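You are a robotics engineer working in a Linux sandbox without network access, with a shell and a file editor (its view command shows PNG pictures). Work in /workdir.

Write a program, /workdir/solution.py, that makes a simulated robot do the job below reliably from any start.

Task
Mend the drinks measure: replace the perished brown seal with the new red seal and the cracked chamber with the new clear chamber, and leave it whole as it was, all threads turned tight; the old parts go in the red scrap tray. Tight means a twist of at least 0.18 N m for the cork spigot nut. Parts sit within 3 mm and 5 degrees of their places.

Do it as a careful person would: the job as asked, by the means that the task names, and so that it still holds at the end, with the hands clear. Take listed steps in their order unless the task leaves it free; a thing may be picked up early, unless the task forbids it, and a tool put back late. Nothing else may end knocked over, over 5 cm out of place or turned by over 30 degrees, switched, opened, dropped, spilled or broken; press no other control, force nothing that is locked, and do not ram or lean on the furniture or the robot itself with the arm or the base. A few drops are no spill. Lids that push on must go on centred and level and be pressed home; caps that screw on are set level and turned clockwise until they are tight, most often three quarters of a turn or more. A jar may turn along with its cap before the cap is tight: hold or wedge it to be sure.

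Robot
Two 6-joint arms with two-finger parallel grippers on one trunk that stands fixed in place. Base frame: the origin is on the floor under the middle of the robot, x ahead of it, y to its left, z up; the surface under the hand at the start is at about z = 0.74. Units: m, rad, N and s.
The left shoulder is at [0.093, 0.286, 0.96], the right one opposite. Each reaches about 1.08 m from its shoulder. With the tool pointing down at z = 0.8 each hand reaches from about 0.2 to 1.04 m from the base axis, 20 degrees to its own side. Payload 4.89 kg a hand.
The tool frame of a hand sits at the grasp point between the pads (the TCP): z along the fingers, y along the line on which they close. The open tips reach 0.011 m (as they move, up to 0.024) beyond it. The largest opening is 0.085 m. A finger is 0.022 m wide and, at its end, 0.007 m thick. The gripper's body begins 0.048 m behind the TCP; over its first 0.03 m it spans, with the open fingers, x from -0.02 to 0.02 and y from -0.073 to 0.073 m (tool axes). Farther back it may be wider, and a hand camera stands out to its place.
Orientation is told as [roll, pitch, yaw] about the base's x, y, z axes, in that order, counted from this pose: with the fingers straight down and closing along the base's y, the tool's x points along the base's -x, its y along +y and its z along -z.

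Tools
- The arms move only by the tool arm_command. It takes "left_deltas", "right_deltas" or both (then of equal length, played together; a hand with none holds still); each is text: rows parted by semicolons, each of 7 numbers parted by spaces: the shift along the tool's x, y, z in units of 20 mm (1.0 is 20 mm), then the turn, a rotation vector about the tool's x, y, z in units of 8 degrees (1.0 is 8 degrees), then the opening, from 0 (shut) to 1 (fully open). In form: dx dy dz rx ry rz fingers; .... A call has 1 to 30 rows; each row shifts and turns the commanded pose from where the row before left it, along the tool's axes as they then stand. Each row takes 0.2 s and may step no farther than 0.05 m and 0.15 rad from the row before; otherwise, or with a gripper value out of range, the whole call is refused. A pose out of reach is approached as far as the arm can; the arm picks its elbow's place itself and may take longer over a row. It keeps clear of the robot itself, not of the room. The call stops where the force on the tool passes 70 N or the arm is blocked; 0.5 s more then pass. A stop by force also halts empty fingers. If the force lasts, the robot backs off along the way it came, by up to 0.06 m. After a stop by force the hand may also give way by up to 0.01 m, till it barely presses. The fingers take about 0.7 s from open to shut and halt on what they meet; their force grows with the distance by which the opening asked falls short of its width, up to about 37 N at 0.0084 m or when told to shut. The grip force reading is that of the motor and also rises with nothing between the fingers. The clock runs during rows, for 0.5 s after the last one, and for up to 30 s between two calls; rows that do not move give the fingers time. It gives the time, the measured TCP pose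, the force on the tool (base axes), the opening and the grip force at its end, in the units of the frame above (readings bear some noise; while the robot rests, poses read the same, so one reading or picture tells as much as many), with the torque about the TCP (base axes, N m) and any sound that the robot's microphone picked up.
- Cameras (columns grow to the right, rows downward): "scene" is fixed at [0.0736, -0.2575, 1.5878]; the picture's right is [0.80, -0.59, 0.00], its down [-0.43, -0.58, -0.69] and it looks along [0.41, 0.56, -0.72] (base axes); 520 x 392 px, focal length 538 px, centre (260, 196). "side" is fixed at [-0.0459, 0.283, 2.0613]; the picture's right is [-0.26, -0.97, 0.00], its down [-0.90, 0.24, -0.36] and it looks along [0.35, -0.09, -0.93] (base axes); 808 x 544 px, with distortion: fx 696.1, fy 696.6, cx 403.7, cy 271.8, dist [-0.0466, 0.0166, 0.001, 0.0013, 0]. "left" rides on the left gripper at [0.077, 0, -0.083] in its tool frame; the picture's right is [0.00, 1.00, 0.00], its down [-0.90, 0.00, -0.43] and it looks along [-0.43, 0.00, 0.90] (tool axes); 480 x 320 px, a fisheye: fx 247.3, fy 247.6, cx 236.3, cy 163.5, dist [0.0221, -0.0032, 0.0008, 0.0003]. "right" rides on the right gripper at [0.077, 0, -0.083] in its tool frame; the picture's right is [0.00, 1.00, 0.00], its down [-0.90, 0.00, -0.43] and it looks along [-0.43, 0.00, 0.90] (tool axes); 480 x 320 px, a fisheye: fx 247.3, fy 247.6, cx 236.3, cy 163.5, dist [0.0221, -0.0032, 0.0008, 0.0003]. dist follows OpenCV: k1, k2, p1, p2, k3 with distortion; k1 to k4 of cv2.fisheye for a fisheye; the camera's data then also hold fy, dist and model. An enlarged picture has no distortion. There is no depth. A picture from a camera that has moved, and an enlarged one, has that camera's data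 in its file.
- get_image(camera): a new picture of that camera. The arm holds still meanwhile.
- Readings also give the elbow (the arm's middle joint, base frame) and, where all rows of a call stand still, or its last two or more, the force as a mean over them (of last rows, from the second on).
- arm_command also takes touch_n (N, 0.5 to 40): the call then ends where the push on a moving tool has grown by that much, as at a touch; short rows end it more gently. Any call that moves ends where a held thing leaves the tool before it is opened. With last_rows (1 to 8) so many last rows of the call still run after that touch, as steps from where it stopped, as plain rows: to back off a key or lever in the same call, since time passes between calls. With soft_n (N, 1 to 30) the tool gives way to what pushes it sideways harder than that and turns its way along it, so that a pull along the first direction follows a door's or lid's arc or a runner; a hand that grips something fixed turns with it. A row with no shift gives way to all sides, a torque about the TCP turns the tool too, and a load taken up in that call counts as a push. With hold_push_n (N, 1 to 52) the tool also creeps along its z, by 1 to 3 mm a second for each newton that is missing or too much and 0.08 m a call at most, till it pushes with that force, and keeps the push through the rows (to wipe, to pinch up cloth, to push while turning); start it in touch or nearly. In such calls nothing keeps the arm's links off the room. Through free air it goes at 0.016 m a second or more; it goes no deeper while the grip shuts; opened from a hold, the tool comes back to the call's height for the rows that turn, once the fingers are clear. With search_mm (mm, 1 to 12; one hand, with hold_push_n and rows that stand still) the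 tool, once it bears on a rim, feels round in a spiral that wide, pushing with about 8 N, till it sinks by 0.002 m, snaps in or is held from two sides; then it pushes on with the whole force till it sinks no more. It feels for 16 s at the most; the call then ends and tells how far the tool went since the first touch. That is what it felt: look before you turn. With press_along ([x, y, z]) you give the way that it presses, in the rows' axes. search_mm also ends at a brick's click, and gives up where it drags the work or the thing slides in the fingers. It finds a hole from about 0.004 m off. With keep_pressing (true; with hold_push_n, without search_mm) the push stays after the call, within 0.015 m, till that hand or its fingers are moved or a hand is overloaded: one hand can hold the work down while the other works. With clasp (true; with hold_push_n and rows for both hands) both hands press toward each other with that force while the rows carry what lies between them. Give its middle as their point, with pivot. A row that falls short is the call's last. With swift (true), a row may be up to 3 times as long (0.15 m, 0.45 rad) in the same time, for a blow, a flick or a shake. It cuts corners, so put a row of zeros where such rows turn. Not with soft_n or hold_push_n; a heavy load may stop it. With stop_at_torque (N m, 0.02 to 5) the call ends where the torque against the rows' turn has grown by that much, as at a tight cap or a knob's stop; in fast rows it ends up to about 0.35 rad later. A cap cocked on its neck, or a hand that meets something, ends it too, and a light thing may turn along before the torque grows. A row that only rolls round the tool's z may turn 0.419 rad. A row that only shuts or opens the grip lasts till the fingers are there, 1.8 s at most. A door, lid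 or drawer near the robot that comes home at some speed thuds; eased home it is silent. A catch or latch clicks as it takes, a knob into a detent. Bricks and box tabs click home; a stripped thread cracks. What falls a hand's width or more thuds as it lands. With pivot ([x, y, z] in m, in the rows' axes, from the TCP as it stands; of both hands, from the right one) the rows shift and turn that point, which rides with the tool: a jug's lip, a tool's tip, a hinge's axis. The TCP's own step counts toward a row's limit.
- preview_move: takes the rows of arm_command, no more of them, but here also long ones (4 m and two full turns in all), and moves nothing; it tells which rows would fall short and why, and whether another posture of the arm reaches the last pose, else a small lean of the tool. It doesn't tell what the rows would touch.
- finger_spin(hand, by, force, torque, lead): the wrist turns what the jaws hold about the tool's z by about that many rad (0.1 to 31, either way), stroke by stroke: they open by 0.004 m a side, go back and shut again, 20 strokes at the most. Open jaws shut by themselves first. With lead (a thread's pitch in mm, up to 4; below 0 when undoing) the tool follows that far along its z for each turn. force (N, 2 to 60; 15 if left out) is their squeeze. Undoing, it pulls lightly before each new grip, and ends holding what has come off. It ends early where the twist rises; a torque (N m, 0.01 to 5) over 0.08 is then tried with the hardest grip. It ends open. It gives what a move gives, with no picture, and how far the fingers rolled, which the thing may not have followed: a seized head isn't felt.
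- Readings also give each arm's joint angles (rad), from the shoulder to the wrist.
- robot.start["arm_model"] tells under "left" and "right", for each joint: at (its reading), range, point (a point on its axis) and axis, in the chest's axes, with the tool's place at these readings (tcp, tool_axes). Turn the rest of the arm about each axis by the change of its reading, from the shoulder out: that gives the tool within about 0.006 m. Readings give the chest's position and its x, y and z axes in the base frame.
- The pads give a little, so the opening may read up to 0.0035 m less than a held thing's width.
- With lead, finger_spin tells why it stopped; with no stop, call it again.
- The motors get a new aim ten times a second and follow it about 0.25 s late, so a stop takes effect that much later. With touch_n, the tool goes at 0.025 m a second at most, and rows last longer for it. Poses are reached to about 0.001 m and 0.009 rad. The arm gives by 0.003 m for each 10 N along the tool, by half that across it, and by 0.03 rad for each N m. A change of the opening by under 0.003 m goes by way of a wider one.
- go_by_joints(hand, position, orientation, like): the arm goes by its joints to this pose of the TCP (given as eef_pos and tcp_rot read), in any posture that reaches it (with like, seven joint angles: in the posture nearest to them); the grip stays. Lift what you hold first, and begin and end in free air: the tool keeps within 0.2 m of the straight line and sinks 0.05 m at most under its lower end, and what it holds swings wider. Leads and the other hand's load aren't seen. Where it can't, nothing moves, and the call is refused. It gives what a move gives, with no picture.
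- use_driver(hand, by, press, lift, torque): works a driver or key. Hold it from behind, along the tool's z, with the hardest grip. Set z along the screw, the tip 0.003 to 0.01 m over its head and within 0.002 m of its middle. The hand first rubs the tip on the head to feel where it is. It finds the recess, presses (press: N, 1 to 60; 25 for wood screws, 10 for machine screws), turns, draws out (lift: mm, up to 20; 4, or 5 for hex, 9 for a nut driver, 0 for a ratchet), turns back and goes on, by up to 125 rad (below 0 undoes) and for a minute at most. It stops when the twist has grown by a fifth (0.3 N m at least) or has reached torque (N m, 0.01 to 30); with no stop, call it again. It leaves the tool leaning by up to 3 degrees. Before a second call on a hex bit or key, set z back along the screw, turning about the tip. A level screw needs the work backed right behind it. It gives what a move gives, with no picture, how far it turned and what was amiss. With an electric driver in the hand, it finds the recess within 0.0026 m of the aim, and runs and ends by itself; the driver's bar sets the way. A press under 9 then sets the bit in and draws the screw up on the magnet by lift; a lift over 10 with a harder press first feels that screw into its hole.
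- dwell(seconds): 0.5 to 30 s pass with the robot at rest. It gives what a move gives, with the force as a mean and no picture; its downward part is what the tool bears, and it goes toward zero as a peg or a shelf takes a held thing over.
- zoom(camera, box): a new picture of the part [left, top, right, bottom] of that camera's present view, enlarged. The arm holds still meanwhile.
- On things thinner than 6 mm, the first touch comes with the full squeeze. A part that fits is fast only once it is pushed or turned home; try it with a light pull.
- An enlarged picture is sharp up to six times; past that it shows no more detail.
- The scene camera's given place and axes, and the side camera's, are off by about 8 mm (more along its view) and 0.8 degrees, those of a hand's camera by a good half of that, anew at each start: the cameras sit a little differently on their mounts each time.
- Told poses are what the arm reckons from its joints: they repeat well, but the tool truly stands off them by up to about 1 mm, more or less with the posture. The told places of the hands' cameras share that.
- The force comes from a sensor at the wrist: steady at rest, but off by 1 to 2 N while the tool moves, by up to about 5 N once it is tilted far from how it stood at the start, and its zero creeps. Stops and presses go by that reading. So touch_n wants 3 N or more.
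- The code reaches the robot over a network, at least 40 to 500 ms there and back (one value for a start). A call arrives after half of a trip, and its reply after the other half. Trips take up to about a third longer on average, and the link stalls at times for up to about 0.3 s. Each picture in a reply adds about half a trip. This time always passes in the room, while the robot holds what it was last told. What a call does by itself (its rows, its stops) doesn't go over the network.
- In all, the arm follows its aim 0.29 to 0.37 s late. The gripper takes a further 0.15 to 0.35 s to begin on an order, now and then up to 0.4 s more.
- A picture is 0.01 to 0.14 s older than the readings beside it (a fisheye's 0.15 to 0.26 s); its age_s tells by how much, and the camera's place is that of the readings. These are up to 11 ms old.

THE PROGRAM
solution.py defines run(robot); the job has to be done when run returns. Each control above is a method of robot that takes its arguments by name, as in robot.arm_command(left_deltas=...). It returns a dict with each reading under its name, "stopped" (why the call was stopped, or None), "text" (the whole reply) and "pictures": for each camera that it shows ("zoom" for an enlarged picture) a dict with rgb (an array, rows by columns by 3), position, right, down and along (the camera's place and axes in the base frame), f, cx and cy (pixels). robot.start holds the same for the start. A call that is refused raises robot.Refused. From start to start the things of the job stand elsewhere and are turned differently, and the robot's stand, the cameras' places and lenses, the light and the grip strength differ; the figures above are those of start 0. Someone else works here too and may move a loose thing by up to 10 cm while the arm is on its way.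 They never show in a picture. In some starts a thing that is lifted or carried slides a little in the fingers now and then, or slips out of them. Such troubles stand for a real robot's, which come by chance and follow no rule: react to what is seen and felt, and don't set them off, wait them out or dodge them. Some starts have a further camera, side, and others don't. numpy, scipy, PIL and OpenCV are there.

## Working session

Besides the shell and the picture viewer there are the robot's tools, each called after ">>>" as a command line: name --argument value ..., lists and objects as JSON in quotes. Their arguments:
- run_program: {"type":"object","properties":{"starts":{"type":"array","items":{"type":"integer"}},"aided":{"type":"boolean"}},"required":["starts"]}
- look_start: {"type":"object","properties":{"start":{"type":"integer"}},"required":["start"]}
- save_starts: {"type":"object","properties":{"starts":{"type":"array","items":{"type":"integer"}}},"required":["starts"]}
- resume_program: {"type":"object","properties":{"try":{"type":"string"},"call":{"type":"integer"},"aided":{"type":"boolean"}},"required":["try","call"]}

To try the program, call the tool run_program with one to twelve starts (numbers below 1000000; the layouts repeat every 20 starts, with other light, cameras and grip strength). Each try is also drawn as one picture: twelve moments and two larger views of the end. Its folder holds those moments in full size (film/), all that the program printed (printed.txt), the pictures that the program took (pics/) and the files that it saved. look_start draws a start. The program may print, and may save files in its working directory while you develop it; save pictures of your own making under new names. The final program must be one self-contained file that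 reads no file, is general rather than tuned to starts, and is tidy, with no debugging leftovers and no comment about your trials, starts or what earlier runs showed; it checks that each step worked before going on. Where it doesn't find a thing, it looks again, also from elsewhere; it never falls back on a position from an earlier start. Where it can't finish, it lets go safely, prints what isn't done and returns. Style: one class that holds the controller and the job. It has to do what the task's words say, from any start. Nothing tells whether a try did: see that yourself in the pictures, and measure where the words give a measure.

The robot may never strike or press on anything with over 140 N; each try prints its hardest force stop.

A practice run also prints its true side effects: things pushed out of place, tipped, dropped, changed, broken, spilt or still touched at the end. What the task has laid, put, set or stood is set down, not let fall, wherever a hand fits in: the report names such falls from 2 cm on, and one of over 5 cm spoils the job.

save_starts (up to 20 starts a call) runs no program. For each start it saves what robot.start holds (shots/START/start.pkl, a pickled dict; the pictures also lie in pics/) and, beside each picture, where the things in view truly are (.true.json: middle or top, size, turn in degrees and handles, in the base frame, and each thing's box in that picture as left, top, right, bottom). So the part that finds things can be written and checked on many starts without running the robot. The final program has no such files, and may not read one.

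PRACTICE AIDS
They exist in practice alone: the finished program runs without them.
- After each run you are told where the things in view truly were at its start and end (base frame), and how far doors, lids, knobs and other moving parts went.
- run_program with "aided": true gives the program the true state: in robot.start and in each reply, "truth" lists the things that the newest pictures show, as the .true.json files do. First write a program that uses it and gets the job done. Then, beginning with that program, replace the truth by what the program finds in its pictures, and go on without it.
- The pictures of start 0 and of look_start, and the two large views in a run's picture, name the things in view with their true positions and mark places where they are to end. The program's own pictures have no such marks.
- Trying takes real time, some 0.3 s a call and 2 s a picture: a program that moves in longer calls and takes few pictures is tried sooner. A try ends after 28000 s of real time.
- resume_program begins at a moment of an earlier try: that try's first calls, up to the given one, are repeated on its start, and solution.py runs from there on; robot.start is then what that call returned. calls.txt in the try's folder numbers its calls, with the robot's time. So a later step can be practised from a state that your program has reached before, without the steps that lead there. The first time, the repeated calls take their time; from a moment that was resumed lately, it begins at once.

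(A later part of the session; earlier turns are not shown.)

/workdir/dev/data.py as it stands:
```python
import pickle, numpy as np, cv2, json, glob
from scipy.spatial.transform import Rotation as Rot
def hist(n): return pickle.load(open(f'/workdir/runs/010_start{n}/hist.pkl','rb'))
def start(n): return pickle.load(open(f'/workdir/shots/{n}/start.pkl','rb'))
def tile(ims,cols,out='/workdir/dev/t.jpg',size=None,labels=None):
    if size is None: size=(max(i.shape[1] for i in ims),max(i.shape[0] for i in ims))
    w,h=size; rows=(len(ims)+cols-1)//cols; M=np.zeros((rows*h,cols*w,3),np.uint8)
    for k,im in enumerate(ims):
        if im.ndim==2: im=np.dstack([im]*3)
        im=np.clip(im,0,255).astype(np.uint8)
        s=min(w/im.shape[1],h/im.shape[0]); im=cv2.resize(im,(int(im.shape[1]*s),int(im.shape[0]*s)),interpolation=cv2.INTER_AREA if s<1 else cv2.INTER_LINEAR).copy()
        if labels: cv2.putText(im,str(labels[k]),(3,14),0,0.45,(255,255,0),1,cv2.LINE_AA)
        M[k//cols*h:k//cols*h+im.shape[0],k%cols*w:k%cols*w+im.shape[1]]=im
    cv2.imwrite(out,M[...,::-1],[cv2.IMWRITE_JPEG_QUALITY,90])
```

```bash
cd /workdir; sed -n 520,1100p main.py
```

```text
            fits.append((score - 0.03, pose))
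        for score, pose in ranked(fits):
            if convincing(shape, score) and self.plausible(part, views[0], pose):
                return Pose(pose.middle, -pose.axis) if shape.clear and pose.axis[2] < 0 else pose
        return None

    def guesses(self, part):
        """Places to look for a part: where it was, then near there, then all over the table."""
        axes = rest_axes(part.shape)
        if part in self.places:
            yield self.places[part]
            yield from self.candidates(part, [self.overview(self.places[part].middle)], axes)[:2]
        for yaw in (0.0, 1.2):
            yield from self.candidates(part, self.survey(yaw), axes)[:3]

    def find(self, part):
        last = self.places.get(part)
        pose = last and self.confirm(part, last, self.view_from_over(last))
        pose = pose or next(filter(None, (self.inspect(part, guess) for guess in self.guesses(part))), None)
        if pose is None:
            raise LookupError(f'the {part.name} is nowhere to be seen')
        self.places[part] = pose
        return pose

    def fit_tray(self, views):
        """The tray that covers most red and least bare table in the views, or None."""
        evidence, count = np.zeros((2, *GRID.shape[:2]), np.float32)
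        for view in views:
            tint, seen = self.tints(view, TRAY_RIM)
            evidence += seen * (1.0 * (tint[..., 0] > 0.4) - (norm(tint[..., :2]) < 0.05))
            count += seen
        evidence /= np.maximum(count, 1)
        patch, fits = GRID[:81, :81], []
        for yaw in np.radians(np.arange(-90, 90, 2)):
            kernel = (tray_distance(Tray(patch[40, 40], yaw), patch) < 0).astype(np.float32)
            cover = cv2.filter2D(evidence, -1, kernel / kernel.sum(), borderType=cv2.BORDER_CONSTANT)
            fits.append((cover.max(), Tray(GRID[np.unravel_index(cover.argmax(), cover.shape)], yaw)))
        score, tray = ranked(fits)[0]
        return tray if score > 0.65 else None

    def find_tray(self):
        """Looks at the tray from over it; what lies in it goes along if it has been moved."""
        old = tray = self.tray
        for attempt in range(3):
            if tray is None:
                tray = self.fit_tray(self.survey(0.6 * attempt))
                continue
            self.travel(hand_pose([*tray.middle + [0.05, 0], self.table + 0.27]))
            tray = self.fit_tray([self.look(np.array([*tray.middle, self.table]), 0.2)])
            if tray:
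                break
        if tray is None:
            raise LookupError('the scrap tray is nowhere to be seen')
        for part, pose in self.places.items():
            if old and tray_distance(old, pose.middle) < 0 < tray_distance(tray, pose.middle) + 0.02:
                self.places[part] = Pose(pose.middle + [*tray.middle - old.middle, 0], pose.axis)
        self.tray = tray

    def fit_head(self, spot, hand, reach):
        """Sees the measure's head from a hand pose: (view, middle), or None if it is not there."""
        guess = resting(CROWN, spot, self.table + HEAD.seat)
        self.travel(hand)
        view = self.look(guess.middle, 0.04 + reach)
        score, pose = refine([view], CROWN, sweep([view], CROWN, guess, reach, 0.002)[1])
        return (view, pose.middle) if convincing(CROWN, score) and self.plausible(HEAD, view, pose) else None

    def find_measure(self):
        """Surveys the table until the measure is found, and gives the views of the survey."""
        for yaw in (0.0, 1.2):
            views = self.survey(yaw)
            self.table_hue = np.median([hues(view)[::8, ::8].reshape(-1, 3)[:2500] for view in views], (0, 1))
            for guess in self.candidates(HEAD, views, [UP])[:3]:
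                seen = self.fit_head(guess.middle, hand_pose([*guess.middle[:2], self.table + SURVEY]), 0.02)
                if seen:
                    self.rod = seen[1][:2]
                    return views
        raise LookupError('the measure is nowhere to be seen')

    def calibrate(self):
        """Finds the error of the camera's mount, and the rod, from views round the measure's head."""
        stands = ((-0.06, 0.08, 0.32, 0), (-0.06, -0.08, 0.32, 0), (0, 0, 0.3, -2), (0, 0, 0.21, -2),
                  (0, 0, 0.21, -0.7), (0, 0, 0.21, 0.7), (0, 0, 0.21, 2), (0, 0, 0.3, 2))
        sightings = [self.fit_head(self.rod, hand_pose([*self.rod + [x, y], self.table + z], yaw), 0.022)
                     for x, y, z, yaw in stands]
        sightings = [(view, view['axes'] @ (middle - view['eye'])) for view, middle in filter(None, sightings)]
        if len(sightings) < 5:
            raise LookupError('the measure could not be seen from enough sides')
        level = self.table + HEAD.seat + height(CROWN) / 2

        def misfit(unknown):
            mount, middle, scale = unknown[:6], [*unknown[6:8], level], unknown[8]
            errors = [(mount - self.mount) / 0.008, [scale / 0.005]]
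            for view, seen in sightings:
                view = make_view(view, view['hand'], mount)
                error = view['axes'] @ (middle - view['eye']) - seen * (1 + scale)
                errors.append((error - 0.7 * unit(seen) * (error @ unit(seen))) / 0.0003)
            return np.concatenate(errors)

        solution = least_squares(misfit, np.r_[self.mount, self.rod, 0], x_scale=0.001, loss='soft_l1').x
        self.mount, self.rod = solution[:6], solution[6:8]

    def feel_height(self):
        """Touches the chrome top beside the nut, which settles all heights, the camera's too."""
        expected = hand_pose([*self.rod, self.table + NUT.seat + FINGER_REACH])
        self.travel(expected)
        self.fingers(0.036)
        if not self.move(expected - RISE * 0.02, step=0.002, touch=3):
            raise LookupError('the top of the measure could not be felt')
        error = self.hand()[2] - expected[2]
        self.table += error
        self.mount[2] -= error
        self.lift()

    def check_hold(self):
        """Sees how the held part sits in the fingers by now; it may have slid or swivelled."""
        hand = self.hand()
        shape, axes = self.held.shape, tool_axes(hand)
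        guess = Pose(hand[:3] + axes @ self.hold.middle, axes @ self.hold.axis)
        views = [self.look(guess.middle, 0.048)]
        fits, plane = [refine(views, shape, guess)], np.c_[axes.T[::2], np.zeros((2, 3))]
        for turn in np.radians(np.arange(-90, 91, 10)):
            turned = Pose(guess.middle, Rotation.from_rotvec(turn * axes[:, 1]).apply(guess.axis))
            _, pose = sweep(views, shape, turned, 0.014, 0.002, plane)
            score, pose = refine(views, shape, pose, [axes[:, 1]] if turn else [])
            fits.append((score - (0.06 + 0.1 * abs(turn) if turn else 0.02), pose))
        score, pose = ranked(fits)[0]
        if score > FAINT:
            self.hold = Pose((pose.middle - hand[:3]) @ axes, pose.axis @ axes)

    # ------------------------------------------------------------ planning

    def relief(self):
        """Heights over the table of the measure's stand and of the clutter, taken to rise inward."""
        inward = cv2.distanceTransform(self.clutter.astype(np.uint8), cv2.DIST_L2, 3) * CELL
        from_rod = norm(GRID - self.rod)
        heights = np.select([from_rod < 0.052, from_rod < 0.075], [NEW_SEAL.seat, 0.007],
                            np.minimum(0.01 + 1.7 * inward, 0.27))
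        return heights * self.clutter

    def obstacles(self, but):
        """Heights over the table of all things but one part."""
        heights, from_tray = self.relief(), tray_distance(self.tray, GRID)
        heights[from_tray < 0] = TRAY_RIM
        heights[from_tray < -0.006] = TRAY_FLOOR
        heights[norm(GRID - self.rod) < 0.005] = ROD_TIP
        for part, pose in self.places.items():
            if part != but:
                radius = width(part.shape) / 2 + norm(pose.axis[:2]) * height(part.shape) / 3
                summit = pose.middle[2] + depth(part.shape, -pose.axis) - self.table
                heights = np.maximum(heights, summit * (norm(GRID - pose.middle[:2]) < radius))
        return heights.astype(np.float32)

    def choose(self, part, options):
        """Of (cost, hand pose) options, the best one that the arm reaches and that keeps the hand clear."""
        heights, points = self.obstacles(part), hand_points(width(part.shape) + 0.012)
        margins = [(weight, cv2.dilate(heights, cv2.getStructuringElement(cv2.MORPH_ELLIPSE, (size, size))))
                   for weight, size in ((4, 1), (1, 5), (0.15, 9))]

        def total(option):
            cost, hand = option
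            body = hand[:3] + points @ tool_axes(hand).T
            cost += sum(5 * (abs(wrap(hand[5] - other[5], np.pi)) < 0.3 and norm((hand - other)[:3]) < 0.01)
                        for other in self.failed)
            return cost + sum(weight * np.sqrt(np.sum(body[:, 2] - self.table < on_grid(layer, body)))
                              for weight, layer in margins)

        for _, hand in sorted(options, key=total)[:25]:
            if abs(hand[4]) < 0.1 or self.reachable(hand):
                return hand
        raise RuntimeError('there is no way for the hand')

    @staticmethod
    def grasp(part, pose, yaw, pitch):
        """The hand pose that has the pads on the part and their ends just over its support."""
        shape, reach, axes = part.shape, finger_reach(part.shape), tool_axes(hand_pose(UP, yaw, pitch))
        taken = pose.middle + pose.axis * (shape.hold / 1000 - height(shape) / 2)
        position = taken - axes[:, 2] * (reach - 0.008)
        lowest = position[2] - reach * np.cos(pitch) - 0.011 * abs(np.sin(pitch))
        short = pose.middle[2] - depth(shape, pose.axis) + 0.0025 - lowest
        return hand_pose(position + UP * max(short, 0), yaw, pitch)

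    def plan_grasp(self, part, pose):
        """A grasp across the part's axis from which the wrist can stand the part upright."""
        bearing = np.arctan2(pose.axis[1], pose.axis[0])
        yaws = [*np.linspace(-2.2, 2.2, 23), bearing, wrap(bearing + np.pi)]
        options = []
        for yaw, pitch in itertools.product(yaws, np.radians(np.arange(-50, 66, 5))):
            if abs(pose.axis @ heading(yaw + np.pi / 2)) < 0.07 and abs(yaw) < 2.4:
                tilt = np.arctan2(pose.axis @ heading(yaw), pose.axis[2])
                needed = wrap(pitch - tilt, np.pi if part.shape.clear else 2 * np.pi)
                lacking = 0 if part in SCRAP else abs(needed - np.clip(needed, -0.55, 0.95))
                cost = 0.3 * abs(yaw) + 3 * abs(pitch) + 12 * lacking
                options.append((cost, self.grasp(part, pose, yaw, pitch)))
        return self.choose(part, options)

    def lean(self):
        """The held part's tilt when the hand points straight down."""
        axis = self.hold.axis
        return wrap(np.arctan2(-axis[0], -axis[2]), np.pi if self.held.shape.clear else 2 * np.pi)

    def placing(self, spot, floor, yaw, pitch):
        """The hand pose at which the held part touches the floor at a spot."""
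        axes = tool_axes(hand_pose(UP, yaw, pitch))
        pose = resting(self.held.shape, spot, floor, axes @ self.hold.axis)
        return hand_pose(pose.middle - axes @ self.hold.middle, yaw, pitch)

    def free_spots(self, part):
        """Roomy spots of bare table, with a cost that grows away from the measure."""
        room = cv2.distanceTransform((self.obstacles(part) == 0).astype(np.uint8), cv2.DIST_L2, 3) * CELL
        costs = 10 * norm(GRID - self.rod + [0.05, 0]) + 100 * np.maximum(0.065 - room, 0)
        spots = []
        while len(spots) < 8:
            cell = np.unravel_index(costs.argmin(), costs.shape)
            spots.append((costs[cell], GRID[cell]))
            costs[norm(GRID - GRID[cell]) < 0.04] = np.inf
        return spots

    # ------------------------------------------------------------ handling

    def on_rod(self, pose):
        return norm(pose.middle[:2] - self.rod) < 0.003 and pose.axis[2] > np.cos(0.07)

    def pick(self, part):
        shape, pose = part.shape, self.find(part)
        goal = self.plan_grasp(part, pose)
        self.travel(goal)
        self.fingers(width(shape) + 0.014)
        self.move(goal + RISE * min(0.06, self.aim[2] - goal[2]))
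        self.failed.append(goal)
        if not self.lower(goal):
            raise RuntimeError('something was in the way')
        if len(self.failed) < 3 and not self.confirm(part, pose, self.look(pose.middle, 0.048)):
            raise RuntimeError('it is no longer between the fingers')
        self.fingers(0)
        if abs(self.reading['left_finger_gap'] - width(shape)) > 0.003:
            self.fingers(width(shape) + 0.014)
            raise RuntimeError('the fingers did not close on it properly')
        self.failed.pop()
        hand = self.hand()
        self.hold = Pose((pose.middle - hand[:3]) @ tool_axes(hand) * [1, 0, 1], pose.axis @ tool_axes(hand))
        self.held = part
        outward = pose.middle[:2] - self.rod
        if part is NUT and self.on_rod(pose):
            self.unscrew()
        elif norm(outward) < 0.055 and pose.middle[2] < self.table + 0.045:
            # The measure overhangs its plate.
            self.move(self.aim + RISE * 0.004)
            self.move(self.aim + np.r_[0.06 * unit(outward) - outward, 0, 0, 0, 0], step=0.005, touch=8)
        self.lift()

    def release(self, floor=None):
        """Lets go of the part, which stands on a floor if one is given, and rises clear."""
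        part, hand = self.held, self.hand()
        pose = Pose(hand[:3] + tool_axes(hand) @ self.hold.middle, tool_axes(hand) @ self.hold.axis)
        self.places[part] = resting(part.shape, pose.middle, floor, pose.axis) if floor else pose
        self.held = None
        self.fingers(width(part.shape) + 0.012)
        self.lift()

    def set_down(self, spot, floor, yaw, pitch):
        """Sets the held part down, and lets go only once it bears on something."""
        self.travel(self.placing(spot, floor, yaw, pitch))
        self.check_hold()
        goal = self.placing(spot, floor, yaw, pitch)
        self.move(goal + RISE * 0.04)
        if not self.move(goal + RISE * 0.006, step=0.005, touch=4):
            self.move(goal - RISE * 0.025, step=0.002, touch=3)
        early = self.hand()[2] - goal[2]
        if early > 0.005 and not self.failed:
            self.failed.append(goal)
            self.clutter |= norm(GRID - spot) < 0.025
            raise RuntimeError('something was under it')
        self.release(floor if abs(early) < 0.005 else None)

    def park(self, part):
        """Stands the held part on a free spot of the table, as upright as the wrist allows."""
        self.check_hold()
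        lean, options = self.lean(), {}
        pitches = [-lean] if abs(lean) < 0.3 else [np.clip(-lean, -most, most) for most in np.arange(0.4, 1.2, 0.07)]
        for (cost, spot), yaw, pitch in itertools.product(self.free_spots(part), np.linspace(-2, 2, 11), set(pitches)):
            hand = self.placing(spot, self.table, yaw, pitch)
            options[tuple(hand)] = (cost + 0.3 * abs(yaw) + 12 * abs(lean + pitch), spot)
        hand = self.choose(part, [(cost, np.array(hand)) for hand, (cost, _) in options.items()])
        self.set_down(options[tuple(hand)][1], self.table, hand[5], hand[4])

    def put_aside(self, part):
        self.park(part)
        if self.find(part).middle[2] > self.table + 0.035:
            raise RuntimeError('it is not on the table')

    def scrap(self, part):
        """Lays the held part in the emptier half of the tray."""
        tray = self.tray
        others = [pose.middle[:2] for other, pose in self.places.items() if other != part and other in SCRAP]
        spots = [tray.middle + side * 0.03 * heading(tray.yaw)[:2] for side in (1, -1)]
        spot = max(spots, key=lambda spot: min(norm(np.array(others) - spot)))
        floor = self.table + TRAY_FLOOR
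        options = [(0.3 * abs(yaw), self.placing(spot, floor, yaw, 0.0))
                   for yaw in wrap(tray.yaw + np.arange(8) * np.pi / 4) if abs(yaw) < 2.3]
        self.set_down(spot, floor, self.choose(part, options)[5], 0.0)
        self.find_tray()
        if not self.in_tray(part):
            raise RuntimeError('it is not in the tray')

    def in_tray(self, part):
        pose = self.find(part)
        bottom = pose.middle[2] - depth(part.shape, pose.axis) - self.table
        return tray_distance(self.tray, pose.middle) < -0.015 and bottom < TRAY_FLOOR + 0.006

    def line_up(self, level, yaw):
        """Brings the held part over the rod, and gives the hand pose that has its foot at a level."""
        part, floor = self.held, self.table + level
        most_lean = 0.035 if part is NUT else 0.1
        if abs(self.lean()) < most_lean:
            self.travel(self.placing(self.rod, floor, yaw, 0.0))
            self.check_hold()
        goal = self.placing(self.rod, floor, yaw, -self.lean())
        if abs(self.lean()) > most_lean or goal[2] - finger_reach(part.shape) < self.table + part.seat + 0.001:
            raise RuntimeError('it needs a fresh grip')
        return goal

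    def push_home(self, goal):
        """Pushes the held part down, feeling round where it is held up; tells whether it got to its seat."""
        for attempt in range(3):
            if attempt:
                self.send([STILL] * 2, hold_push_n=8, search_mm=4)
                self.aim = self.hand()
                goal[:2] = self.aim[:2]
            if self.aim[2] < goal[2] + 0.003 or not self.move(goal + RISE * 0.003, step=0.004, trim=0, touch=5):
                self.move(goal - RISE * 0.005, step=0.002, trim=0, touch=5)
            if self.hand()[2] < goal[2] + 0.0025:
                return True
        return False

    def slide_on(self, level, yaw=0.0):
        """Lowers the held part over the rod until its foot bears at a level."""
        entry = level + 0.009 if self.held.shape.clear else ROD_TIP + 0.002
        for _ in range(3):
            goal = self.line_up(level, yaw)
            if self.lower(goal + RISE * (entry - level)) and self.push_home(goal):
                return
        raise RuntimeError('it does not go down to its seat')

    def fit(self, part):
        self.slide_on(part.seat)
        self.release(self.table + part.seat)
        self.check_seated(part)

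    def check_seated(self, part):
        seated = resting(part.shape, self.rod, self.table + part.seat)
        pose = self.places[part] = self.inspect(part, seated) or self.find(part)
        if not self.on_rod(pose) or norm(pose.middle - seated.middle) > 0.003:
            raise RuntimeError('it is not on its seat')
        self.places[part] = seated

    def nut_is_caught(self):
        """Tries the gripped nut with a light pull; if the thread holds it, the hand goes back."""
        start = self.aim
        caught = self.move(start + RISE * 0.007, step=0.0015, trim=0, touch=5)
        if caught:
            self.move(start, trim=0)
        return caught

    def regrip_nut(self, level, wrist):
        """Takes the nut afresh with the wrist wound back; gives the torque read with open fingers."""
        self.fingers(width(SPIGOT) + 0.011)
        self.aim = self.hand()
        self.move(hand_pose([*self.rod, level], self.aim[5]), trim=0)
        self.twist(self.wrist() - wrist)
        idle = self.torque()
        self.fingers(0)
        return idle

    def unscrew(self):
        for stroke in range(12):
            if stroke:
                self.regrip_nut(self.aim[2], -WRIST_RANGE)
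            self.twist(self.wrist() - WRIST_RANGE, LEAD)
            if not self.nut_is_caught():
                return
        self.release()
        raise RuntimeError('it does not come off')

    def screw_on(self, part):
        """Starts the held nut on the rod, runs it down and turns it tight."""
        self.slide_on(THREAD_START, self.aim[5] + WRIST_RANGE - self.wrist())
        self.twist(self.wrist() + WRIST_RANGE, LEAD, pivot=self.hold.middle.tolist())
        self.aim = self.hand()
        if not self.nut_is_caught():
            raise RuntimeError('the thread did not catch')
        try:
            self.run_down()
        finally:
            if self.held:
                self.release(self.table + part.seat)
        self.check_seated(part)

    def run_down(self):
        """Turns the nut in long strokes until it resists, then draws it up."""
        level = self.grasp(NUT, resting(SPIGOT, self.rod, self.table + NUT.seat + LEAD), 0.0, 0.0)[2]
        for _ in range(14):
            self.regrip_nut(level, WRIST_RANGE)
            if self.twist(2 * WRIST_RANGE, LEAD, stop_at_torque=0.14) and self.draw_up(level):
                return
        raise RuntimeError('it does not get tight')

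    def draw_up(self, level):
        """Turns the nut in short steps for as long as it resists; tells whether it got tight."""
        idle, twists = self.regrip_nut(level, max(self.wrist(), 0.0)), []
        while self.wrist() > -WRIST_RANGE and (len(twists) < 5 or max(twists[-5:]) > 0.1):
            self.twist(0.13)
            twists.append(self.torque() - idle)
            if twists[-1] > VERY_TIGHT or sum(twist > TIGHT for twist in twists) > 3:
                return True
        return False

    # ------------------------------------------------------------ the job

    def transfer(self, part, place):
        """Takes a part from wherever it is to where place puts it, trying again after mishaps."""
        self.failed = []
        for _ in range(8):
            try:
                if self.held:
                    self.lift()
                    self.park(part)
                if part in SCRAP:
                    self.find_tray()
                self.pick(part)
                return place(part)
            except RuntimeError as mishap:
                print(f'{part.name}: {mishap}')
        raise RuntimeError(f'the {part.name} could not be moved')

    def take_stock(self):
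        """Moves the right hand aside and finds the measure, the tray and the new parts."""
        self.robot.arm_command(right_deltas='; '.join(['0 -2.2 0 0 0 0 1'] * 7))
        views = self.find_measure()
        self.calibrate()
        self.feel_height()
        views = [make_view(view, view['hand'], self.mount) for view in views]
        for part in (NUT, TOP, OLD_CHAMBER, OLD_SEAL):
            self.places[part] = resting(part.shape, self.rod, self.table + part.seat)
        self.map_clutter(views)
        self.tray = self.fit_tray(views)
        self.find_tray()
        self.clutter &= tray_distance(self.tray, GRID) > 0.012
        for part in (NEW_SEAL, NEW_CHAMBER):
            for guess in self.candidates(part, views, [UP])[:1]:
                self.places[part] = guess
            self.clutter &= norm(GRID - self.find(part).middle[:2]) > 0.03

    def check_scrap(self):
        self.find_tray()
        for part in SCRAP:
            if not self.in_tray(part):
                self.transfer(part, self.scrap)

    def withdraw(self):
        """Puts down what is still held and leaves the hand open, high over the table."""
        for _ in range(3):
            try:
                if self.held:
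                    self.lift()
                    self.park(self.held)
                self.lift(self.table + SURVEY)
                return self.fingers(FULL_GAP)
            except (RuntimeError, self.robot.Refused) as mishap:
                print(f'withdrawing: {mishap}')

    def run(self):
        steps = [('find the measure, the tray and the new parts', self.take_stock),
                 ('take off the nut', self.transfer, NUT, self.put_aside),
                 ('take off the chrome top', self.transfer, TOP, self.put_aside),
                 ('scrap the cracked chamber', self.transfer, OLD_CHAMBER, self.scrap),
                 ('scrap the perished seal', self.transfer, OLD_SEAL, self.scrap),
                 ('fit the new seal', self.transfer, NEW_SEAL, self.fit),
                 ('fit the new chamber', self.transfer, NEW_CHAMBER, self.fit),
                 ('fit the chrome top', self.transfer, TOP, self.fit),
                 ('screw the nut tight', self.transfer, NUT, self.screw_on),
                 ('check the scrap tray', self.check_scrap)]
        try:
            while steps:
                _, action, *arguments = steps[0]
                action(*arguments)
                steps.pop(0)
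            print('The measure is mended.')
        except (RuntimeError, LookupError, self.robot.Refused) as trouble:
            print(f'Stopped: {trouble}. Not done: {"; ".join(step[0] for step in steps)}.')
        self.withdraw()


def run(robot):
    MeasureMender(robot).run()
```

```bash
cd /workdir; cat dev/log.py; cat dev/r2.py; sed -n 1,80p dev/replay.py; ls; nproc
```

```text
# ---- dev only
import sys, time, traceback, pickle
np.set_printoptions(precision=4, suppress=True, linewidth=200)
_log = open('log.txt', 'w')
def L(*a): print(*a, file=_log, flush=True)
def _wrapm(name, after):
    f = getattr(MeasureMender, name)
    def g(s, *a, **k):
        r = f(s, *a, **k); after(s, r, *a, **k); return r
    setattr(MeasureMender, name, g)
def _t(s): return f"t={s.reading['time']:.0f}"
_last = {}
_conv = convincing
def convincing(shape, score): _last['score'] = round(float(score), 2); return _conv(shape, score)
_wrapm('inspect', lambda s, r, part, guess: L(_t(s), 'inspect', part.name, guess.middle, '->', r and (r.middle, r.axis), _last['score']))
_wrapm('confirm', lambda s, r, part, guess, v: L(_t(s), 'confirm', part.name, guess.middle, '->', r and ((r.middle - guess.middle) * 1e3).round(1), _last['score']))
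_wrapm('fit_head', lambda s, r, *a: L(_t(s), 'head', r and r[1], _last['score']))
_wrapm('calibrate', lambda s, r: L(_t(s), 'cal', s.mount, s.rod))
_wrapm('feel_height', lambda s, r: L(_t(s), 'table', s.table, s.mount))
_wrapm('find_tray', lambda s, r: L(_t(s), 'tray', s.tray))
_wrapm('check_hold', lambda s, r: L(_t(s), 'hold', s.held.name, s.hold.middle, round(np.degrees(s.lean()), 1), _last['score'], s.reading['left_finger_gap']))
_wrapm('choose', lambda s, r, part, o: L(_t(s), 'choose', r, len(o)))
_wrapm('candidates', lambda s, r, part, *a: L(_t(s), 'cands', part.name, *[p.middle.round(3) for p in r[:4]]))
_wrapm('torque', lambda s, r: L(_t(s), 'torque', round(r, 3), s.wrist(), s.force(), s.hand()[:3]))
_wrapm('send', lambda s, r, rows, **k: 'search_mm' in k and L(_t(s), 'SEARCH', r, s.hand()[:3], s.force(), [l for l in s.reading['text'].split('\n') if not l.startswith(('left_', 'right_', 'chest', 'truth'))][1:]))
_wrapm('pick', lambda s, r, part: L(_t(s), 'picked', part.name, s.hold.middle, _last['score']))
_wrapm('twist', lambda s, r, a, lead=0, **k: lead and L(_t(s), 'twist', round(a, 2), r, s.hand()[:3], s.force(), s.reading['left_torque'][2]))
_wrapm('move', lambda s, r, goal, step=0.04, trim=0.3, touch=None: touch and (r or trim != 0.3) and L(_t(s), '  move', 'TOUCH' if r else '', goal[:3], 'err', ((s.hand() - goal)[:5] * 1e3).round(1), s.force()))
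def run(robot):
    t0 = time.time(); m = None
    try:
        m = (globals().get('Dev') or MeasureMender)(robot); m.run()
    except Exception: traceback.print_exc(file=sys.stdout)
    print('sim', m.reading['time'], 'real', round(time.time() - t0), 'cpu', round(time.process_time()))
    pickle.dump({k: getattr(m, k) for k in ('clutter', 'mount', 'rod', 'table', 'table_hue')}, open('state.pkl', 'wb'))
from replay import *
def recs(n,run='017'):
    run=f'{run}_start{n}'; zs=zooms(run); R=pickle.load(open(f'/workdir/runs/{run}/rec.pkl','rb')); mount=state(run)['mount']
    for r in R: r['file']=zs[r['z']][1]; r['mount']=mount; r['run']=run
    return R
def rview(r):
    j=json.load(open(r['file'][:-4]+'.json')); j['rgb']=cv2.imread(r['file'])[...,::-1].copy(); return make_view(j,r['hand'],r['mount'])
if __name__=='__main__':
    ims=[];labs=[]
    for n,t in ((4,968),(15,454),(16,828),(16,1255),(16,1550),(19,475),(19,1132),(19,1356)):
        r=min([r for r in recs(n) if r['tag']=='inspect'],key=lambda r:abs(r['t']-t)); ims.append(rview(r)['rgb']*1.3); labs.append(f'{n} {t}')
    tile(ims,4,size=(380,380),labels=labs)
import sys, json, glob, re, cv2, pickle, numpy as np
sys.path.insert(0,'/workdir/dev'); sys.path.insert(0,'/workdir')
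from data import tile, start
import main as M
from main import *
np.set_printoptions(precision=4, suppress=True, linewidth=200)
_s=start(0); _l=_s['pictures']['left']; _h=np.r_[_s['left_eef_pos'],_s['left_tcp_rot']]; _a=tool_axes(_h)
NOM_R=_a.T@np.transpose([_l[k] for k in ('right','down','along')]); NOM_P=np.array([0.077,0,-0.083])
def zooms(run):
    ts=[float(l.split()[1]) for l in open(f'/workdir/runs/{run}/calls.txt') if l.split()[-1]=='zoom']
    fs=sorted(glob.glob(f'/workdir/runs/{run}/pics/*zoom.png'),key=lambda f:int(f.split('/')[-1].split('_')[0]))
    return list(zip(ts,fs))
def state(run): return pickle.load(open(f'/workdir/runs/{run}/state.pkl','rb'))
def load(run,f):
    j=json.load(open(f[:-4]+'.json')); j['rgb']=cv2.imread(f)[...,::-1].copy()
    ax=np.transpose([j[k] for k in ('right','down','along')])@NOM_R.T
    hand=np.r_[np.array(j['position'])-ax@NOM_P, Rotation.from_matrix(ax@np.diag([-1.,1,-1])).as_euler('xyz')]
    return make_view(j,hand,state(run)['mount'])
def views(run,t0,t1): return [dict(load(run,f),t=t) for t,f in zooms(run) if t0<=t<=t1]
def mender(run):
    m=MeasureMender.__new__(MeasureMender); m.__dict__.update(state(run)); m.places={}; m.held=None; m.blocked=[]; return m
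def draw(view,shape=None,pose=None,gain=1.0):
    im=np.clip(view['rgb']*gain,0,255).astype(np.uint8).copy()
    if shape:
        for p in project(view,pose.middle+outline(shape,pose,view['eye'])[0]): cv2.circle(im,(int(p[0]*8),int(p[1]*8)),8,(0,255,0),-1,cv2.LINE_AA,3)
    return im
if __name__=='__main__':
    ims=[];labs=[]
    for a in sys.argv[1:]:
        run,t0,t1=a.split(':')
        for v in views(run,float(t0),float(t1)): ims.append(v['rgb']); labs.append(f'{run[4:]} {v["t"]}')
    tile(ims,4,size=(380,380),labels=labs); print(labs)
dev
main.py
pics
runs
shots
solution.py
start0
2
```

```bash
cd /workdir; cat main.py dev/log.py > solution.py
```

```text
(no output)
```

>>> run_program --starts '[20,21,22,23,24,25,26,27]'

```text
start 20: the program ran to its end; ended at 638 s after 339 calls; force stops 0; side effects: none; picture: runs/018_start20/film.png
truly, at the start (base frame, m): new red seal middle [0.527, 0.005, 0.747], turned -154.0 degrees; new clear chamber middle [0.378, 0.145, 0.764], turned -112.0 degrees; chrome chamber top middle [0.452, 0.16, 0.863], turned -90.0 degrees; cork spigot nut middle [0.452, 0.16, 0.891], turned -90.0 degrees; perished brown seal middle [0.452, 0.16, 0.813], turned -90.0 degrees; cracked chamber middle [0.452, 0.16, 0.838], turned -90.0 degrees; red scrap tray top [0.398, 0.372, 0.744], turned -115.0 degrees; black thumb nut middle [0.402, -0.1, 0.747], turned -90.0 degrees; red scrap tray middle [0.398, 0.372, 0.752], turned -115.0 degrees; yellow cup peg middle [0.302, -0.113, 0.774], turned -90.0 degrees; yellow cup peg middle [0.302, -0.145, 0.774], turned -90.0 degrees; black thumb nut middle [0.402, -0.152, 0.747], turned -90.0 degrees; blue trolley deck middle [0.507, -0.18, 0.752], turned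 -93.0 degrees; yellow cup peg middle [0.302, -0.177, 0.774], turned -90.0 degrees; black thumb nut middle [0.402, -0.204, 0.747], turned -90.0 degrees; measure leaflet middle [0.72, 0.107, 0.873], turned -90.0 degrees
truly, at the end (base frame, m): new red seal middle [0.452, 0.16, 0.813], turned -154.0 degrees; new clear chamber middle [0.452, 0.16, 0.838], turned -111.0 degrees; chrome chamber top middle [0.452, 0.16, 0.863], turned -90.0 degrees; cork spigot nut middle [0.452, 0.16, 0.891], turned 90.0 degrees; perished brown seal middle [0.426, 0.36, 0.751], turned -114.0 degrees; cracked chamber middle [0.371, 0.385, 0.768], turned -114.0 degrees; red scrap tray top [0.398, 0.372, 0.744], turned -115.0 degrees; red scrap tray middle [0.398, 0.372, 0.752], turned -115.0 degrees; black axle plate middle [0.422, -0.395, 0.768], turned -90.0 degrees; trolley leaflet middle [0.716, -0.395, 0.873], turned -90.0 degrees; black thumb nut middle [0.402, -0.256, 0.747], turned -90.0 degrees; black thumb nut middle [0.402, -0.204, 0.747], turned -90.0 degrees; blue trolley deck middle [0.507, -0.18, 0.752], turned -93.0 degrees; cork cup pad middle [0.302, -0.27, 0.748], turned -90.0 degrees
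The measure is mended.
sim 637.4 real 946 cpu 27

start 21: the program ran to its end; ended at 660 s after 345 calls; force stops 0; side effects: none; picture: runs/018_start21/film.png
truly, at the start (base frame, m): new red seal middle [0.351, 0.174, 0.747], turned 116.0 degrees; new clear chamber middle [0.506, 0.022, 0.764], turned -51.0 degrees; chrome chamber top middle [0.452, 0.21, 0.863], turned -90.0 degrees; cork spigot nut middle [0.452, 0.21, 0.891], turned -90.0 degrees; perished brown seal middle [0.452, 0.21, 0.813], turned -90.0 degrees; cracked chamber middle [0.452, 0.21, 0.838], turned -90.0 degrees; red scrap tray top [0.464, 0.418, 0.744], turned -77.0 degrees; red scrap tray middle [0.464, 0.418, 0.752], turned -77.0 degrees; black thumb nut middle [0.402, -0.05, 0.747], turned -90.0 degrees; yellow cup peg middle [0.302, -0.063, 0.774], turned -90.0 degrees; yellow cup peg middle [0.302, -0.095, 0.774], turned -90.0 degrees; black thumb nut middle [0.402, -0.102, 0.747], turned -90.0 degrees; blue trolley deck middle [0.507, -0.13, 0.752], turned -93.0 degrees; yellow cup peg middle [0.302, -0.127, 0.774], turned -90.0 degrees
truly, at the end (base frame, m): new red seal middle [0.452, 0.21, 0.813], turned 115.0 degrees; new clear chamber middle [0.452, 0.21, 0.838], turned -51.0 degrees; chrome chamber top middle [0.452, 0.21, 0.864], turned -90.0 degrees; cork spigot nut middle [0.308, 0.342, 0.76], turned 34.0 degrees; perished brown seal middle [0.433, 0.411, 0.751], turned -78.0 degrees; cracked chamber middle [0.492, 0.423, 0.768], turned -78.0 degrees; red scrap tray top [0.464, 0.418, 0.744], turned -77.0 degrees; red scrap tray middle [0.464, 0.418, 0.752], turned -77.0 degrees; trolley leaflet middle [0.716, -0.345, 0.873], turned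 -90.0 degrees; black axle plate middle [0.422, -0.345, 0.768], turned -90.0 degrees; black thumb nut middle [0.402, -0.206, 0.747], turned -90.0 degrees; black thumb nut middle [0.402, -0.154, 0.747], turned -90.0 degrees; blue trolley deck middle [0.507, -0.13, 0.752], turned -93.0 degrees
cork spigot nut: it is no longer between the fingers
cork spigot nut: the arm fell short
cork spigot nut: the arm fell short
cork spigot nut: the arm fell short
cork spigot nut: the arm fell short
cork spigot nut: the arm fell short
cork spigot nut: the arm fell short
cork spigot nut: the arm fell short
Stopped: the cork spigot nut could not be moved. Not done: screw the nut tight; check the scrap tray.
sim 660.0 real 905 cpu 38

start 22: the program ran to its end; ended at 562 s after 339 calls; force stops 0; side effects: none; picture: runs/018_start22/film.png
truly, at the start (base frame, m): new red seal middle [0.44, 0.203, 0.747], turned -16.0 degrees; new clear chamber middle [0.527, 0.131, 0.764], turned 61.0 degrees; chrome chamber top middle [0.552, 0.26, 0.863], turned -90.0 degrees; cork spigot nut middle [0.552, 0.26, 0.891], turned -90.0 degrees; perished brown seal middle [0.552, 0.26, 0.813], turned -90.0 degrees; cracked chamber middle [0.552, 0.26, 0.838], turned -90.0 degrees; red scrap tray top [0.516, 0.471, 0.744], turned -66.0 degrees; black thumb nut middle [0.502, 0.0, 0.747], turned -90.0 degrees; black thumb nut middle [0.502, -0.052, 0.747], turned -90.0 degrees; yellow cup peg middle [0.402, -0.013, 0.774], turned -90.0 degrees; blue trolley deck middle [0.607, -0.08, 0.752], turned -93.0 degrees; yellow cup peg middle [0.402, -0.045, 0.774], turned -90.0 degrees; yellow cup peg middle [0.402, -0.077, 0.774], turned -90.0 degrees; black thumb nut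 middle [0.502, -0.104, 0.747], turned -90.0 degrees; black thumb nut middle [0.502, -0.156, 0.747], turned -90.0 degrees; small wooden peg block middle [0.402, -0.045, 0.747], turned -90.0 degrees
truly, at the end (base frame, m): new red seal middle [0.552, 0.26, 0.813], turned -15.0 degrees; new clear chamber middle [0.551, 0.261, 0.838], turned 61.0 degrees; chrome chamber top middle [0.552, 0.26, 0.863], turned -90.0 degrees; cork spigot nut middle [0.552, 0.26, 0.891], turned 103.0 degrees; perished brown seal middle [0.488, 0.458, 0.751], turned -66.0 degrees; cracked chamber middle [0.542, 0.485, 0.768], turned -66.0 degrees; red scrap tray top [0.516, 0.471, 0.744], turned -66.0 degrees; red scrap tray middle [0.516, 0.471, 0.752], turned -66.0 degrees; black axle plate middle [0.522, -0.295, 0.768], turned -90.0 degrees; trolley leaflet middle [0.816, -0.295, 0.873], turned -90.0 degrees; black thumb nut middle [0.502, -0.156, 0.747], turned -90.0 degrees; cork cup pad middle [0.402, -0.17, 0.748], turned -90.0 degrees; black thumb nut middle [0.502, -0.104, 0.747], turned -90.0 degrees; blue trolley deck middle [0.607, -0.08, 0.752], turned -93.0 degrees; slotted aluminium rail middle [0.392, -0.5, 0.75], turned -92.0 degrees; measure leaflet middle [0.814, 0.35, 0.873], turned -74.0 degrees
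The measure is mended.
sim 561.6 real 863 cpu 27

start 23: the program ran to its end; ended at 733 s after 344 calls; force stops 0; side effects: none; picture: runs/018_start23/film.png
truly, at the start (base frame, m): new red seal middle [0.391, 0.157, 0.747], turned 158.0 degrees; new clear chamber middle [0.585, 0.063, 0.764], turned -41.0 degrees; chrome chamber top middle [0.502, 0.21, 0.863], turned -90.0 degrees; cork spigot nut middle [0.502, 0.21, 0.891], turned -90.0 degrees; perished brown seal middle [0.502, 0.21, 0.813], turned -90.0 degrees; cracked chamber middle [0.502, 0.21, 0.838], turned -90.0 degrees; red scrap tray top [0.491, 0.367, 0.744], turned -62.0 degrees; red scrap tray middle [0.491, 0.367, 0.752], turned -62.0 degrees; yellow cup peg middle [0.352, -0.063, 0.774], turned -90.0 degrees; measure leaflet middle [0.755, 0.233, 0.873], turned -86.0 degrees; yellow cup peg middle [0.352, -0.095, 0.774], turned -90.0 degrees; yellow cup peg middle [0.352, -0.127, 0.774], turned -90.0 degrees; black thumb nut middle [0.452, -0.05, 0.747], turned -90.0 degrees; small wooden peg block middle [0.352, -0.095, 0.747], turned -90.0 degrees; black thumb nut middle [0.452, -0.102, 0.747], turned -90.0 degrees
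truly, at the end (base frame, m): new red seal middle [0.502, 0.21, 0.813], turned 159.0 degrees; new clear chamber middle [0.501, 0.21, 0.838], turned -41.0 degrees; chrome chamber top middle [0.501, 0.21, 0.863], turned -82.0 degrees; cork spigot nut middle [0.502, 0.21, 0.891], turned 91.0 degrees; perished brown seal middle [0.463, 0.353, 0.751], turned -62.0 degrees; cracked chamber middle [0.517, 0.381, 0.768], turned -62.0 degrees; red scrap tray top [0.491, 0.367, 0.744], turned -62.0 degrees; red scrap tray middle [0.491, 0.367, 0.752], turned -62.0 degrees; measure leaflet middle [0.755, 0.233, 0.873], turned -86.0 degrees; black axle plate middle [0.472, -0.345, 0.768], turned -90.0 degrees; cork cup pad middle [0.352, -0.22, 0.748], turned -90.0 degrees; yellow cup peg middle [0.352, -0.127, 0.774], turned -90.0 degrees
The measure is mended.
sim 732.6 real 1034 cpu 28

start 24: the program ran to its end; ended at 643 s after 340 calls; force stops 0; side effects: none; picture: runs/018_start24/film.png
truly, at the start (base frame, m): new red seal middle [0.326, 0.158, 0.747], turned -62.0 degrees; new clear chamber middle [0.445, 0.027, 0.764], turned -134.0 degrees; chrome chamber top middle [0.452, 0.16, 0.863], turned -90.0 degrees; cork spigot nut middle [0.452, 0.16, 0.891], turned -90.0 degrees; perished brown seal middle [0.452, 0.16, 0.813], turned -90.0 degrees; cracked chamber middle [0.452, 0.16, 0.838], turned -90.0 degrees; red scrap tray top [0.419, 0.351, 0.744], turned -70.0 degrees; red scrap tray middle [0.419, 0.351, 0.752], turned -70.0 degrees; yellow cup peg middle [0.302, -0.113, 0.774], turned -90.0 degrees; yellow cup peg middle [0.302, -0.145, 0.774], turned -90.0 degrees; yellow cup peg middle [0.302, -0.177, 0.774], turned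 -90.0 degrees; black thumb nut middle [0.402, -0.1, 0.747], turned -90.0 degrees
truly, at the end (base frame, m): new red seal middle [0.452, 0.16, 0.813], turned -62.0 degrees; new clear chamber middle [0.452, 0.16, 0.838], turned -135.0 degrees; chrome chamber top middle [0.452, 0.16, 0.863], turned -90.0 degrees; cork spigot nut middle [0.452, 0.16, 0.891], turned 68.0 degrees; perished brown seal middle [0.39, 0.34, 0.751], turned -70.0 degrees; cracked chamber middle [0.447, 0.361, 0.768], turned -70.0 degrees; red scrap tray top [0.419, 0.351, 0.744], turned -70.0 degrees; red scrap tray middle [0.419, 0.351, 0.752], turned -70.0 degrees; black axle plate middle [0.422, -0.395, 0.768], turned -90.0 degrees; black thumb nut middle [0.402, -0.256, 0.747], turned -90.0 degrees; yellow cup peg middle [0.302, -0.177, 0.774], turned -90.0 degrees
The measure is mended.
sim 642.9 real 959 cpu 28

start 25: the program ran to its end; ended at 632 s after 340 calls; force stops 0; side effects: none; picture: runs/018_start25/film.png
truly, at the start (base frame, m): new red seal middle [0.486, 0.057, 0.747], turned 144.0 degrees; new clear chamber middle [0.624, 0.132, 0.764], turned -144.0 degrees; chrome chamber top middle [0.552, 0.21, 0.863], turned -90.0 degrees; cork spigot nut middle [0.552, 0.21, 0.891], turned -90.0 degrees; perished brown seal middle [0.552, 0.21, 0.813], turned -90.0 degrees; cracked chamber middle [0.552, 0.21, 0.838], turned -90.0 degrees; red scrap tray top [0.522, 0.381, 0.744], turned -101.0 degrees; yellow cup peg middle [0.402, -0.063, 0.774], turned -90.0 degrees; yellow cup peg middle [0.402, -0.095, 0.774], turned -90.0 degrees; yellow cup peg middle [0.402, -0.127, 0.774], turned -90.0 degrees; black thumb nut middle [0.502, -0.05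, 0.747], turned -90.0 degrees; black thumb nut middle [0.502, -0.102, 0.747], turned -90.0 degrees; small wooden peg block middle [0.402, -0.095, 0.747], turned -90.0 degrees; black thumb nut middle [0.502, -0.154, 0.747], turned -90.0 degrees; blue trolley deck middle [0.607, -0.13, 0.752], turned -93.0 degrees; red scrap tray middle [0.522, 0.381, 0.752], turned -101.0 degrees
truly, at the end (base frame, m): new red seal middle [0.552, 0.21, 0.813], turned 145.0 degrees; new clear chamber middle [0.552, 0.21, 0.838], turned -133.0 degrees; chrome chamber top middle [0.552, 0.21, 0.863], turned -97.0 degrees; cork spigot nut middle [0.552, 0.21, 0.891], turned 91.0 degrees; perished brown seal middle [0.552, 0.375, 0.751], turned -100.0 degrees; cracked chamber middle [0.494, 0.386, 0.768], turned -100.0 degrees; red scrap tray top [0.522, 0.381, 0.744], turned -101.0 degrees; red scrap tray middle [0.522, 0.381, 0.752], turned -101.0 degrees; measure leaflet middle [0.77, 0.21, 0.873], turned -90.0 degrees; black axle plate middle [0.522, -0.345, 0.768], turned -90.0 degrees; cork cup pad middle [0.402, -0.22, 0.748], turned -90.0 degrees; black thumb nut middle [0.502, -0.206, 0.747], turned -90.0 degrees; yellow cup peg middle [0.402, -0.127, 0.774], turned -90.0 degrees; black thumb nut middle [0.502, -0.154, 0.747], turned -90.0 degrees; yellow cup peg middle [0.402, -0.095, 0.774], turned -90.0 degrees; black thumb nut middle [0.502, -0.102, 0.747], turned -90.0 degrees
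The measure is mended.
sim 632.3 real 940 cpu 26

start 26: the program ran to its end; ended at 573 s after 339 calls; force stops 0; side effects: none; picture: runs/018_start26/film.png
truly, at the start (base frame, m): new red seal middle [0.356, 0.2, 0.747], turned -159.0 degrees; new clear chamber middle [0.331, 0.301, 0.764], turned 23.0 degrees; chrome chamber top middle [0.452, 0.26, 0.863], turned -90.0 degrees; cork spigot nut middle [0.452, 0.26, 0.891], turned -90.0 degrees; perished brown seal middle [0.452, 0.26, 0.813], turned -90.0 degrees; cracked chamber middle [0.452, 0.26, 0.838], turned -90.0 degrees; red scrap tray top [0.387, 0.432, 0.744], turned -71.0 degrees; black thumb nut middle [0.402, 0.0, 0.747], turned -90.0 degrees; yellow cup peg middle [0.302, -0.013, 0.774], turned -90.0 degrees; black thumb nut middle [0.402, -0.052, 0.747], turned -90.0 degrees; yellow cup peg middle [0.302, -0.045, 0.774], turned -90.0 degrees; blue trolley deck middle [0.507, -0.08, 0.752], turned -93.0 degrees; yellow cup peg middle [0.302, -0.077, 0.774], turned -90.0 degrees; black thumb nut middle [0.402, -0.104, 0.747], turned -90.0 degrees; red scrap tray middle [0.387, 0.432, 0.752], turned -71.0 degrees; small wooden peg block middle [0.302, -0.045, 0.747], turned -90.0 degrees
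truly, at the end (base frame, m): new red seal middle [0.452, 0.26, 0.813], turned -159.0 degrees; new clear chamber middle [0.452, 0.26, 0.838], turned 23.0 degrees; chrome chamber top middle [0.452, 0.26, 0.863], turned -90.0 degrees; cork spigot nut middle [0.452, 0.26, 0.891], turned 81.0 degrees; perished brown seal middle [0.415, 0.441, 0.751], turned -72.0 degrees; cracked chamber middle [0.36, 0.424, 0.768], turned -72.0 degrees; red scrap tray top [0.387, 0.432, 0.744], turned -71.0 degrees; red scrap tray middle [0.387, 0.432, 0.752], turned -71.0 degrees; black axle plate middle [0.422, -0.295, 0.768], turned -90.0 degrees; trolley leaflet middle [0.716, -0.295, 0.873], turned -90.0 degrees; black thumb nut middle [0.402, -0.156, 0.747], turned -90.0 degrees; black thumb nut middle [0.402, -0.104, 0.747], turned -90.0 degrees; blue trolley deck middle [0.507, -0.08, 0.752], turned -93.0 degrees; cork cup pad middle [0.302, -0.17, 0.748], turned -90.0 degrees; yellow cup peg middle [0.302, -0.077, 0.774], turned -90.0 degrees; black thumb nut middle [0.402, -0.052, 0.747], turned -90.0 degrees
The measure is mended.
sim 573.3 real 866 cpu 28

start 27: the program ran to its end; ended at 681 s after 338 calls; force stops 0; side effects: none; picture: runs/018_start27/film.png
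truly, at the start (base frame, m): new red seal middle [0.519, 0.075, 0.747], turned -148.0 degrees; new clear chamber middle [0.37, 0.293, 0.764], turned -65.0 degrees; chrome chamber top middle [0.502, 0.26, 0.863], turned -90.0 degrees; cork spigot nut middle [0.502, 0.26, 0.891], turned -90.0 degrees; perished brown seal middle [0.502, 0.26, 0.813], turned -90.0 degrees; cracked chamber middle [0.502, 0.26, 0.838], turned -90.0 degrees; red scrap tray top [0.523, 0.45, 0.744], turned -83.0 degrees; yellow cup peg middle [0.352, -0.013, 0.774], turned -90.0 degrees; yellow cup peg middle [0.352, -0.045, 0.774], turned -90.0 degrees; yellow cup peg middle [0.352, -0.077, 0.774], turned -90.0 degrees; black thumb nut middle [0.452, 0.0, 0.747], turned -90.0 degrees; small wooden peg block middle [0.352, -0.045, 0.747], turned -90.0 degrees; black thumb nut middle [0.452, -0.052, 0.747], turned -90.0 degrees
truly, at the end (base frame, m): new red seal middle [0.502, 0.26, 0.813], turned -148.0 degrees; new clear chamber middle [0.502, 0.261, 0.838], turned -65.0 degrees; chrome chamber top middle [0.501, 0.26, 0.863], turned -90.0 degrees; cork spigot nut middle [0.502, 0.26, 0.891], turned 92.0 degrees; perished brown seal middle [0.492, 0.446, 0.751], turned -82.0 degrees; cracked chamber middle [0.551, 0.455, 0.768], turned -82.0 degrees; red scrap tray top [0.523, 0.45, 0.744], turned -83.0 degrees; red scrap tray middle [0.523, 0.45, 0.752], turned -83.0 degrees; black axle plate middle [0.472, -0.295, 0.768], turned -90.0 degrees; measure leaflet middle [0.791, 0.229, 0.873], turned -102.0 degrees
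The measure is mended.
sim 681.2 real 977 cpu 27
```

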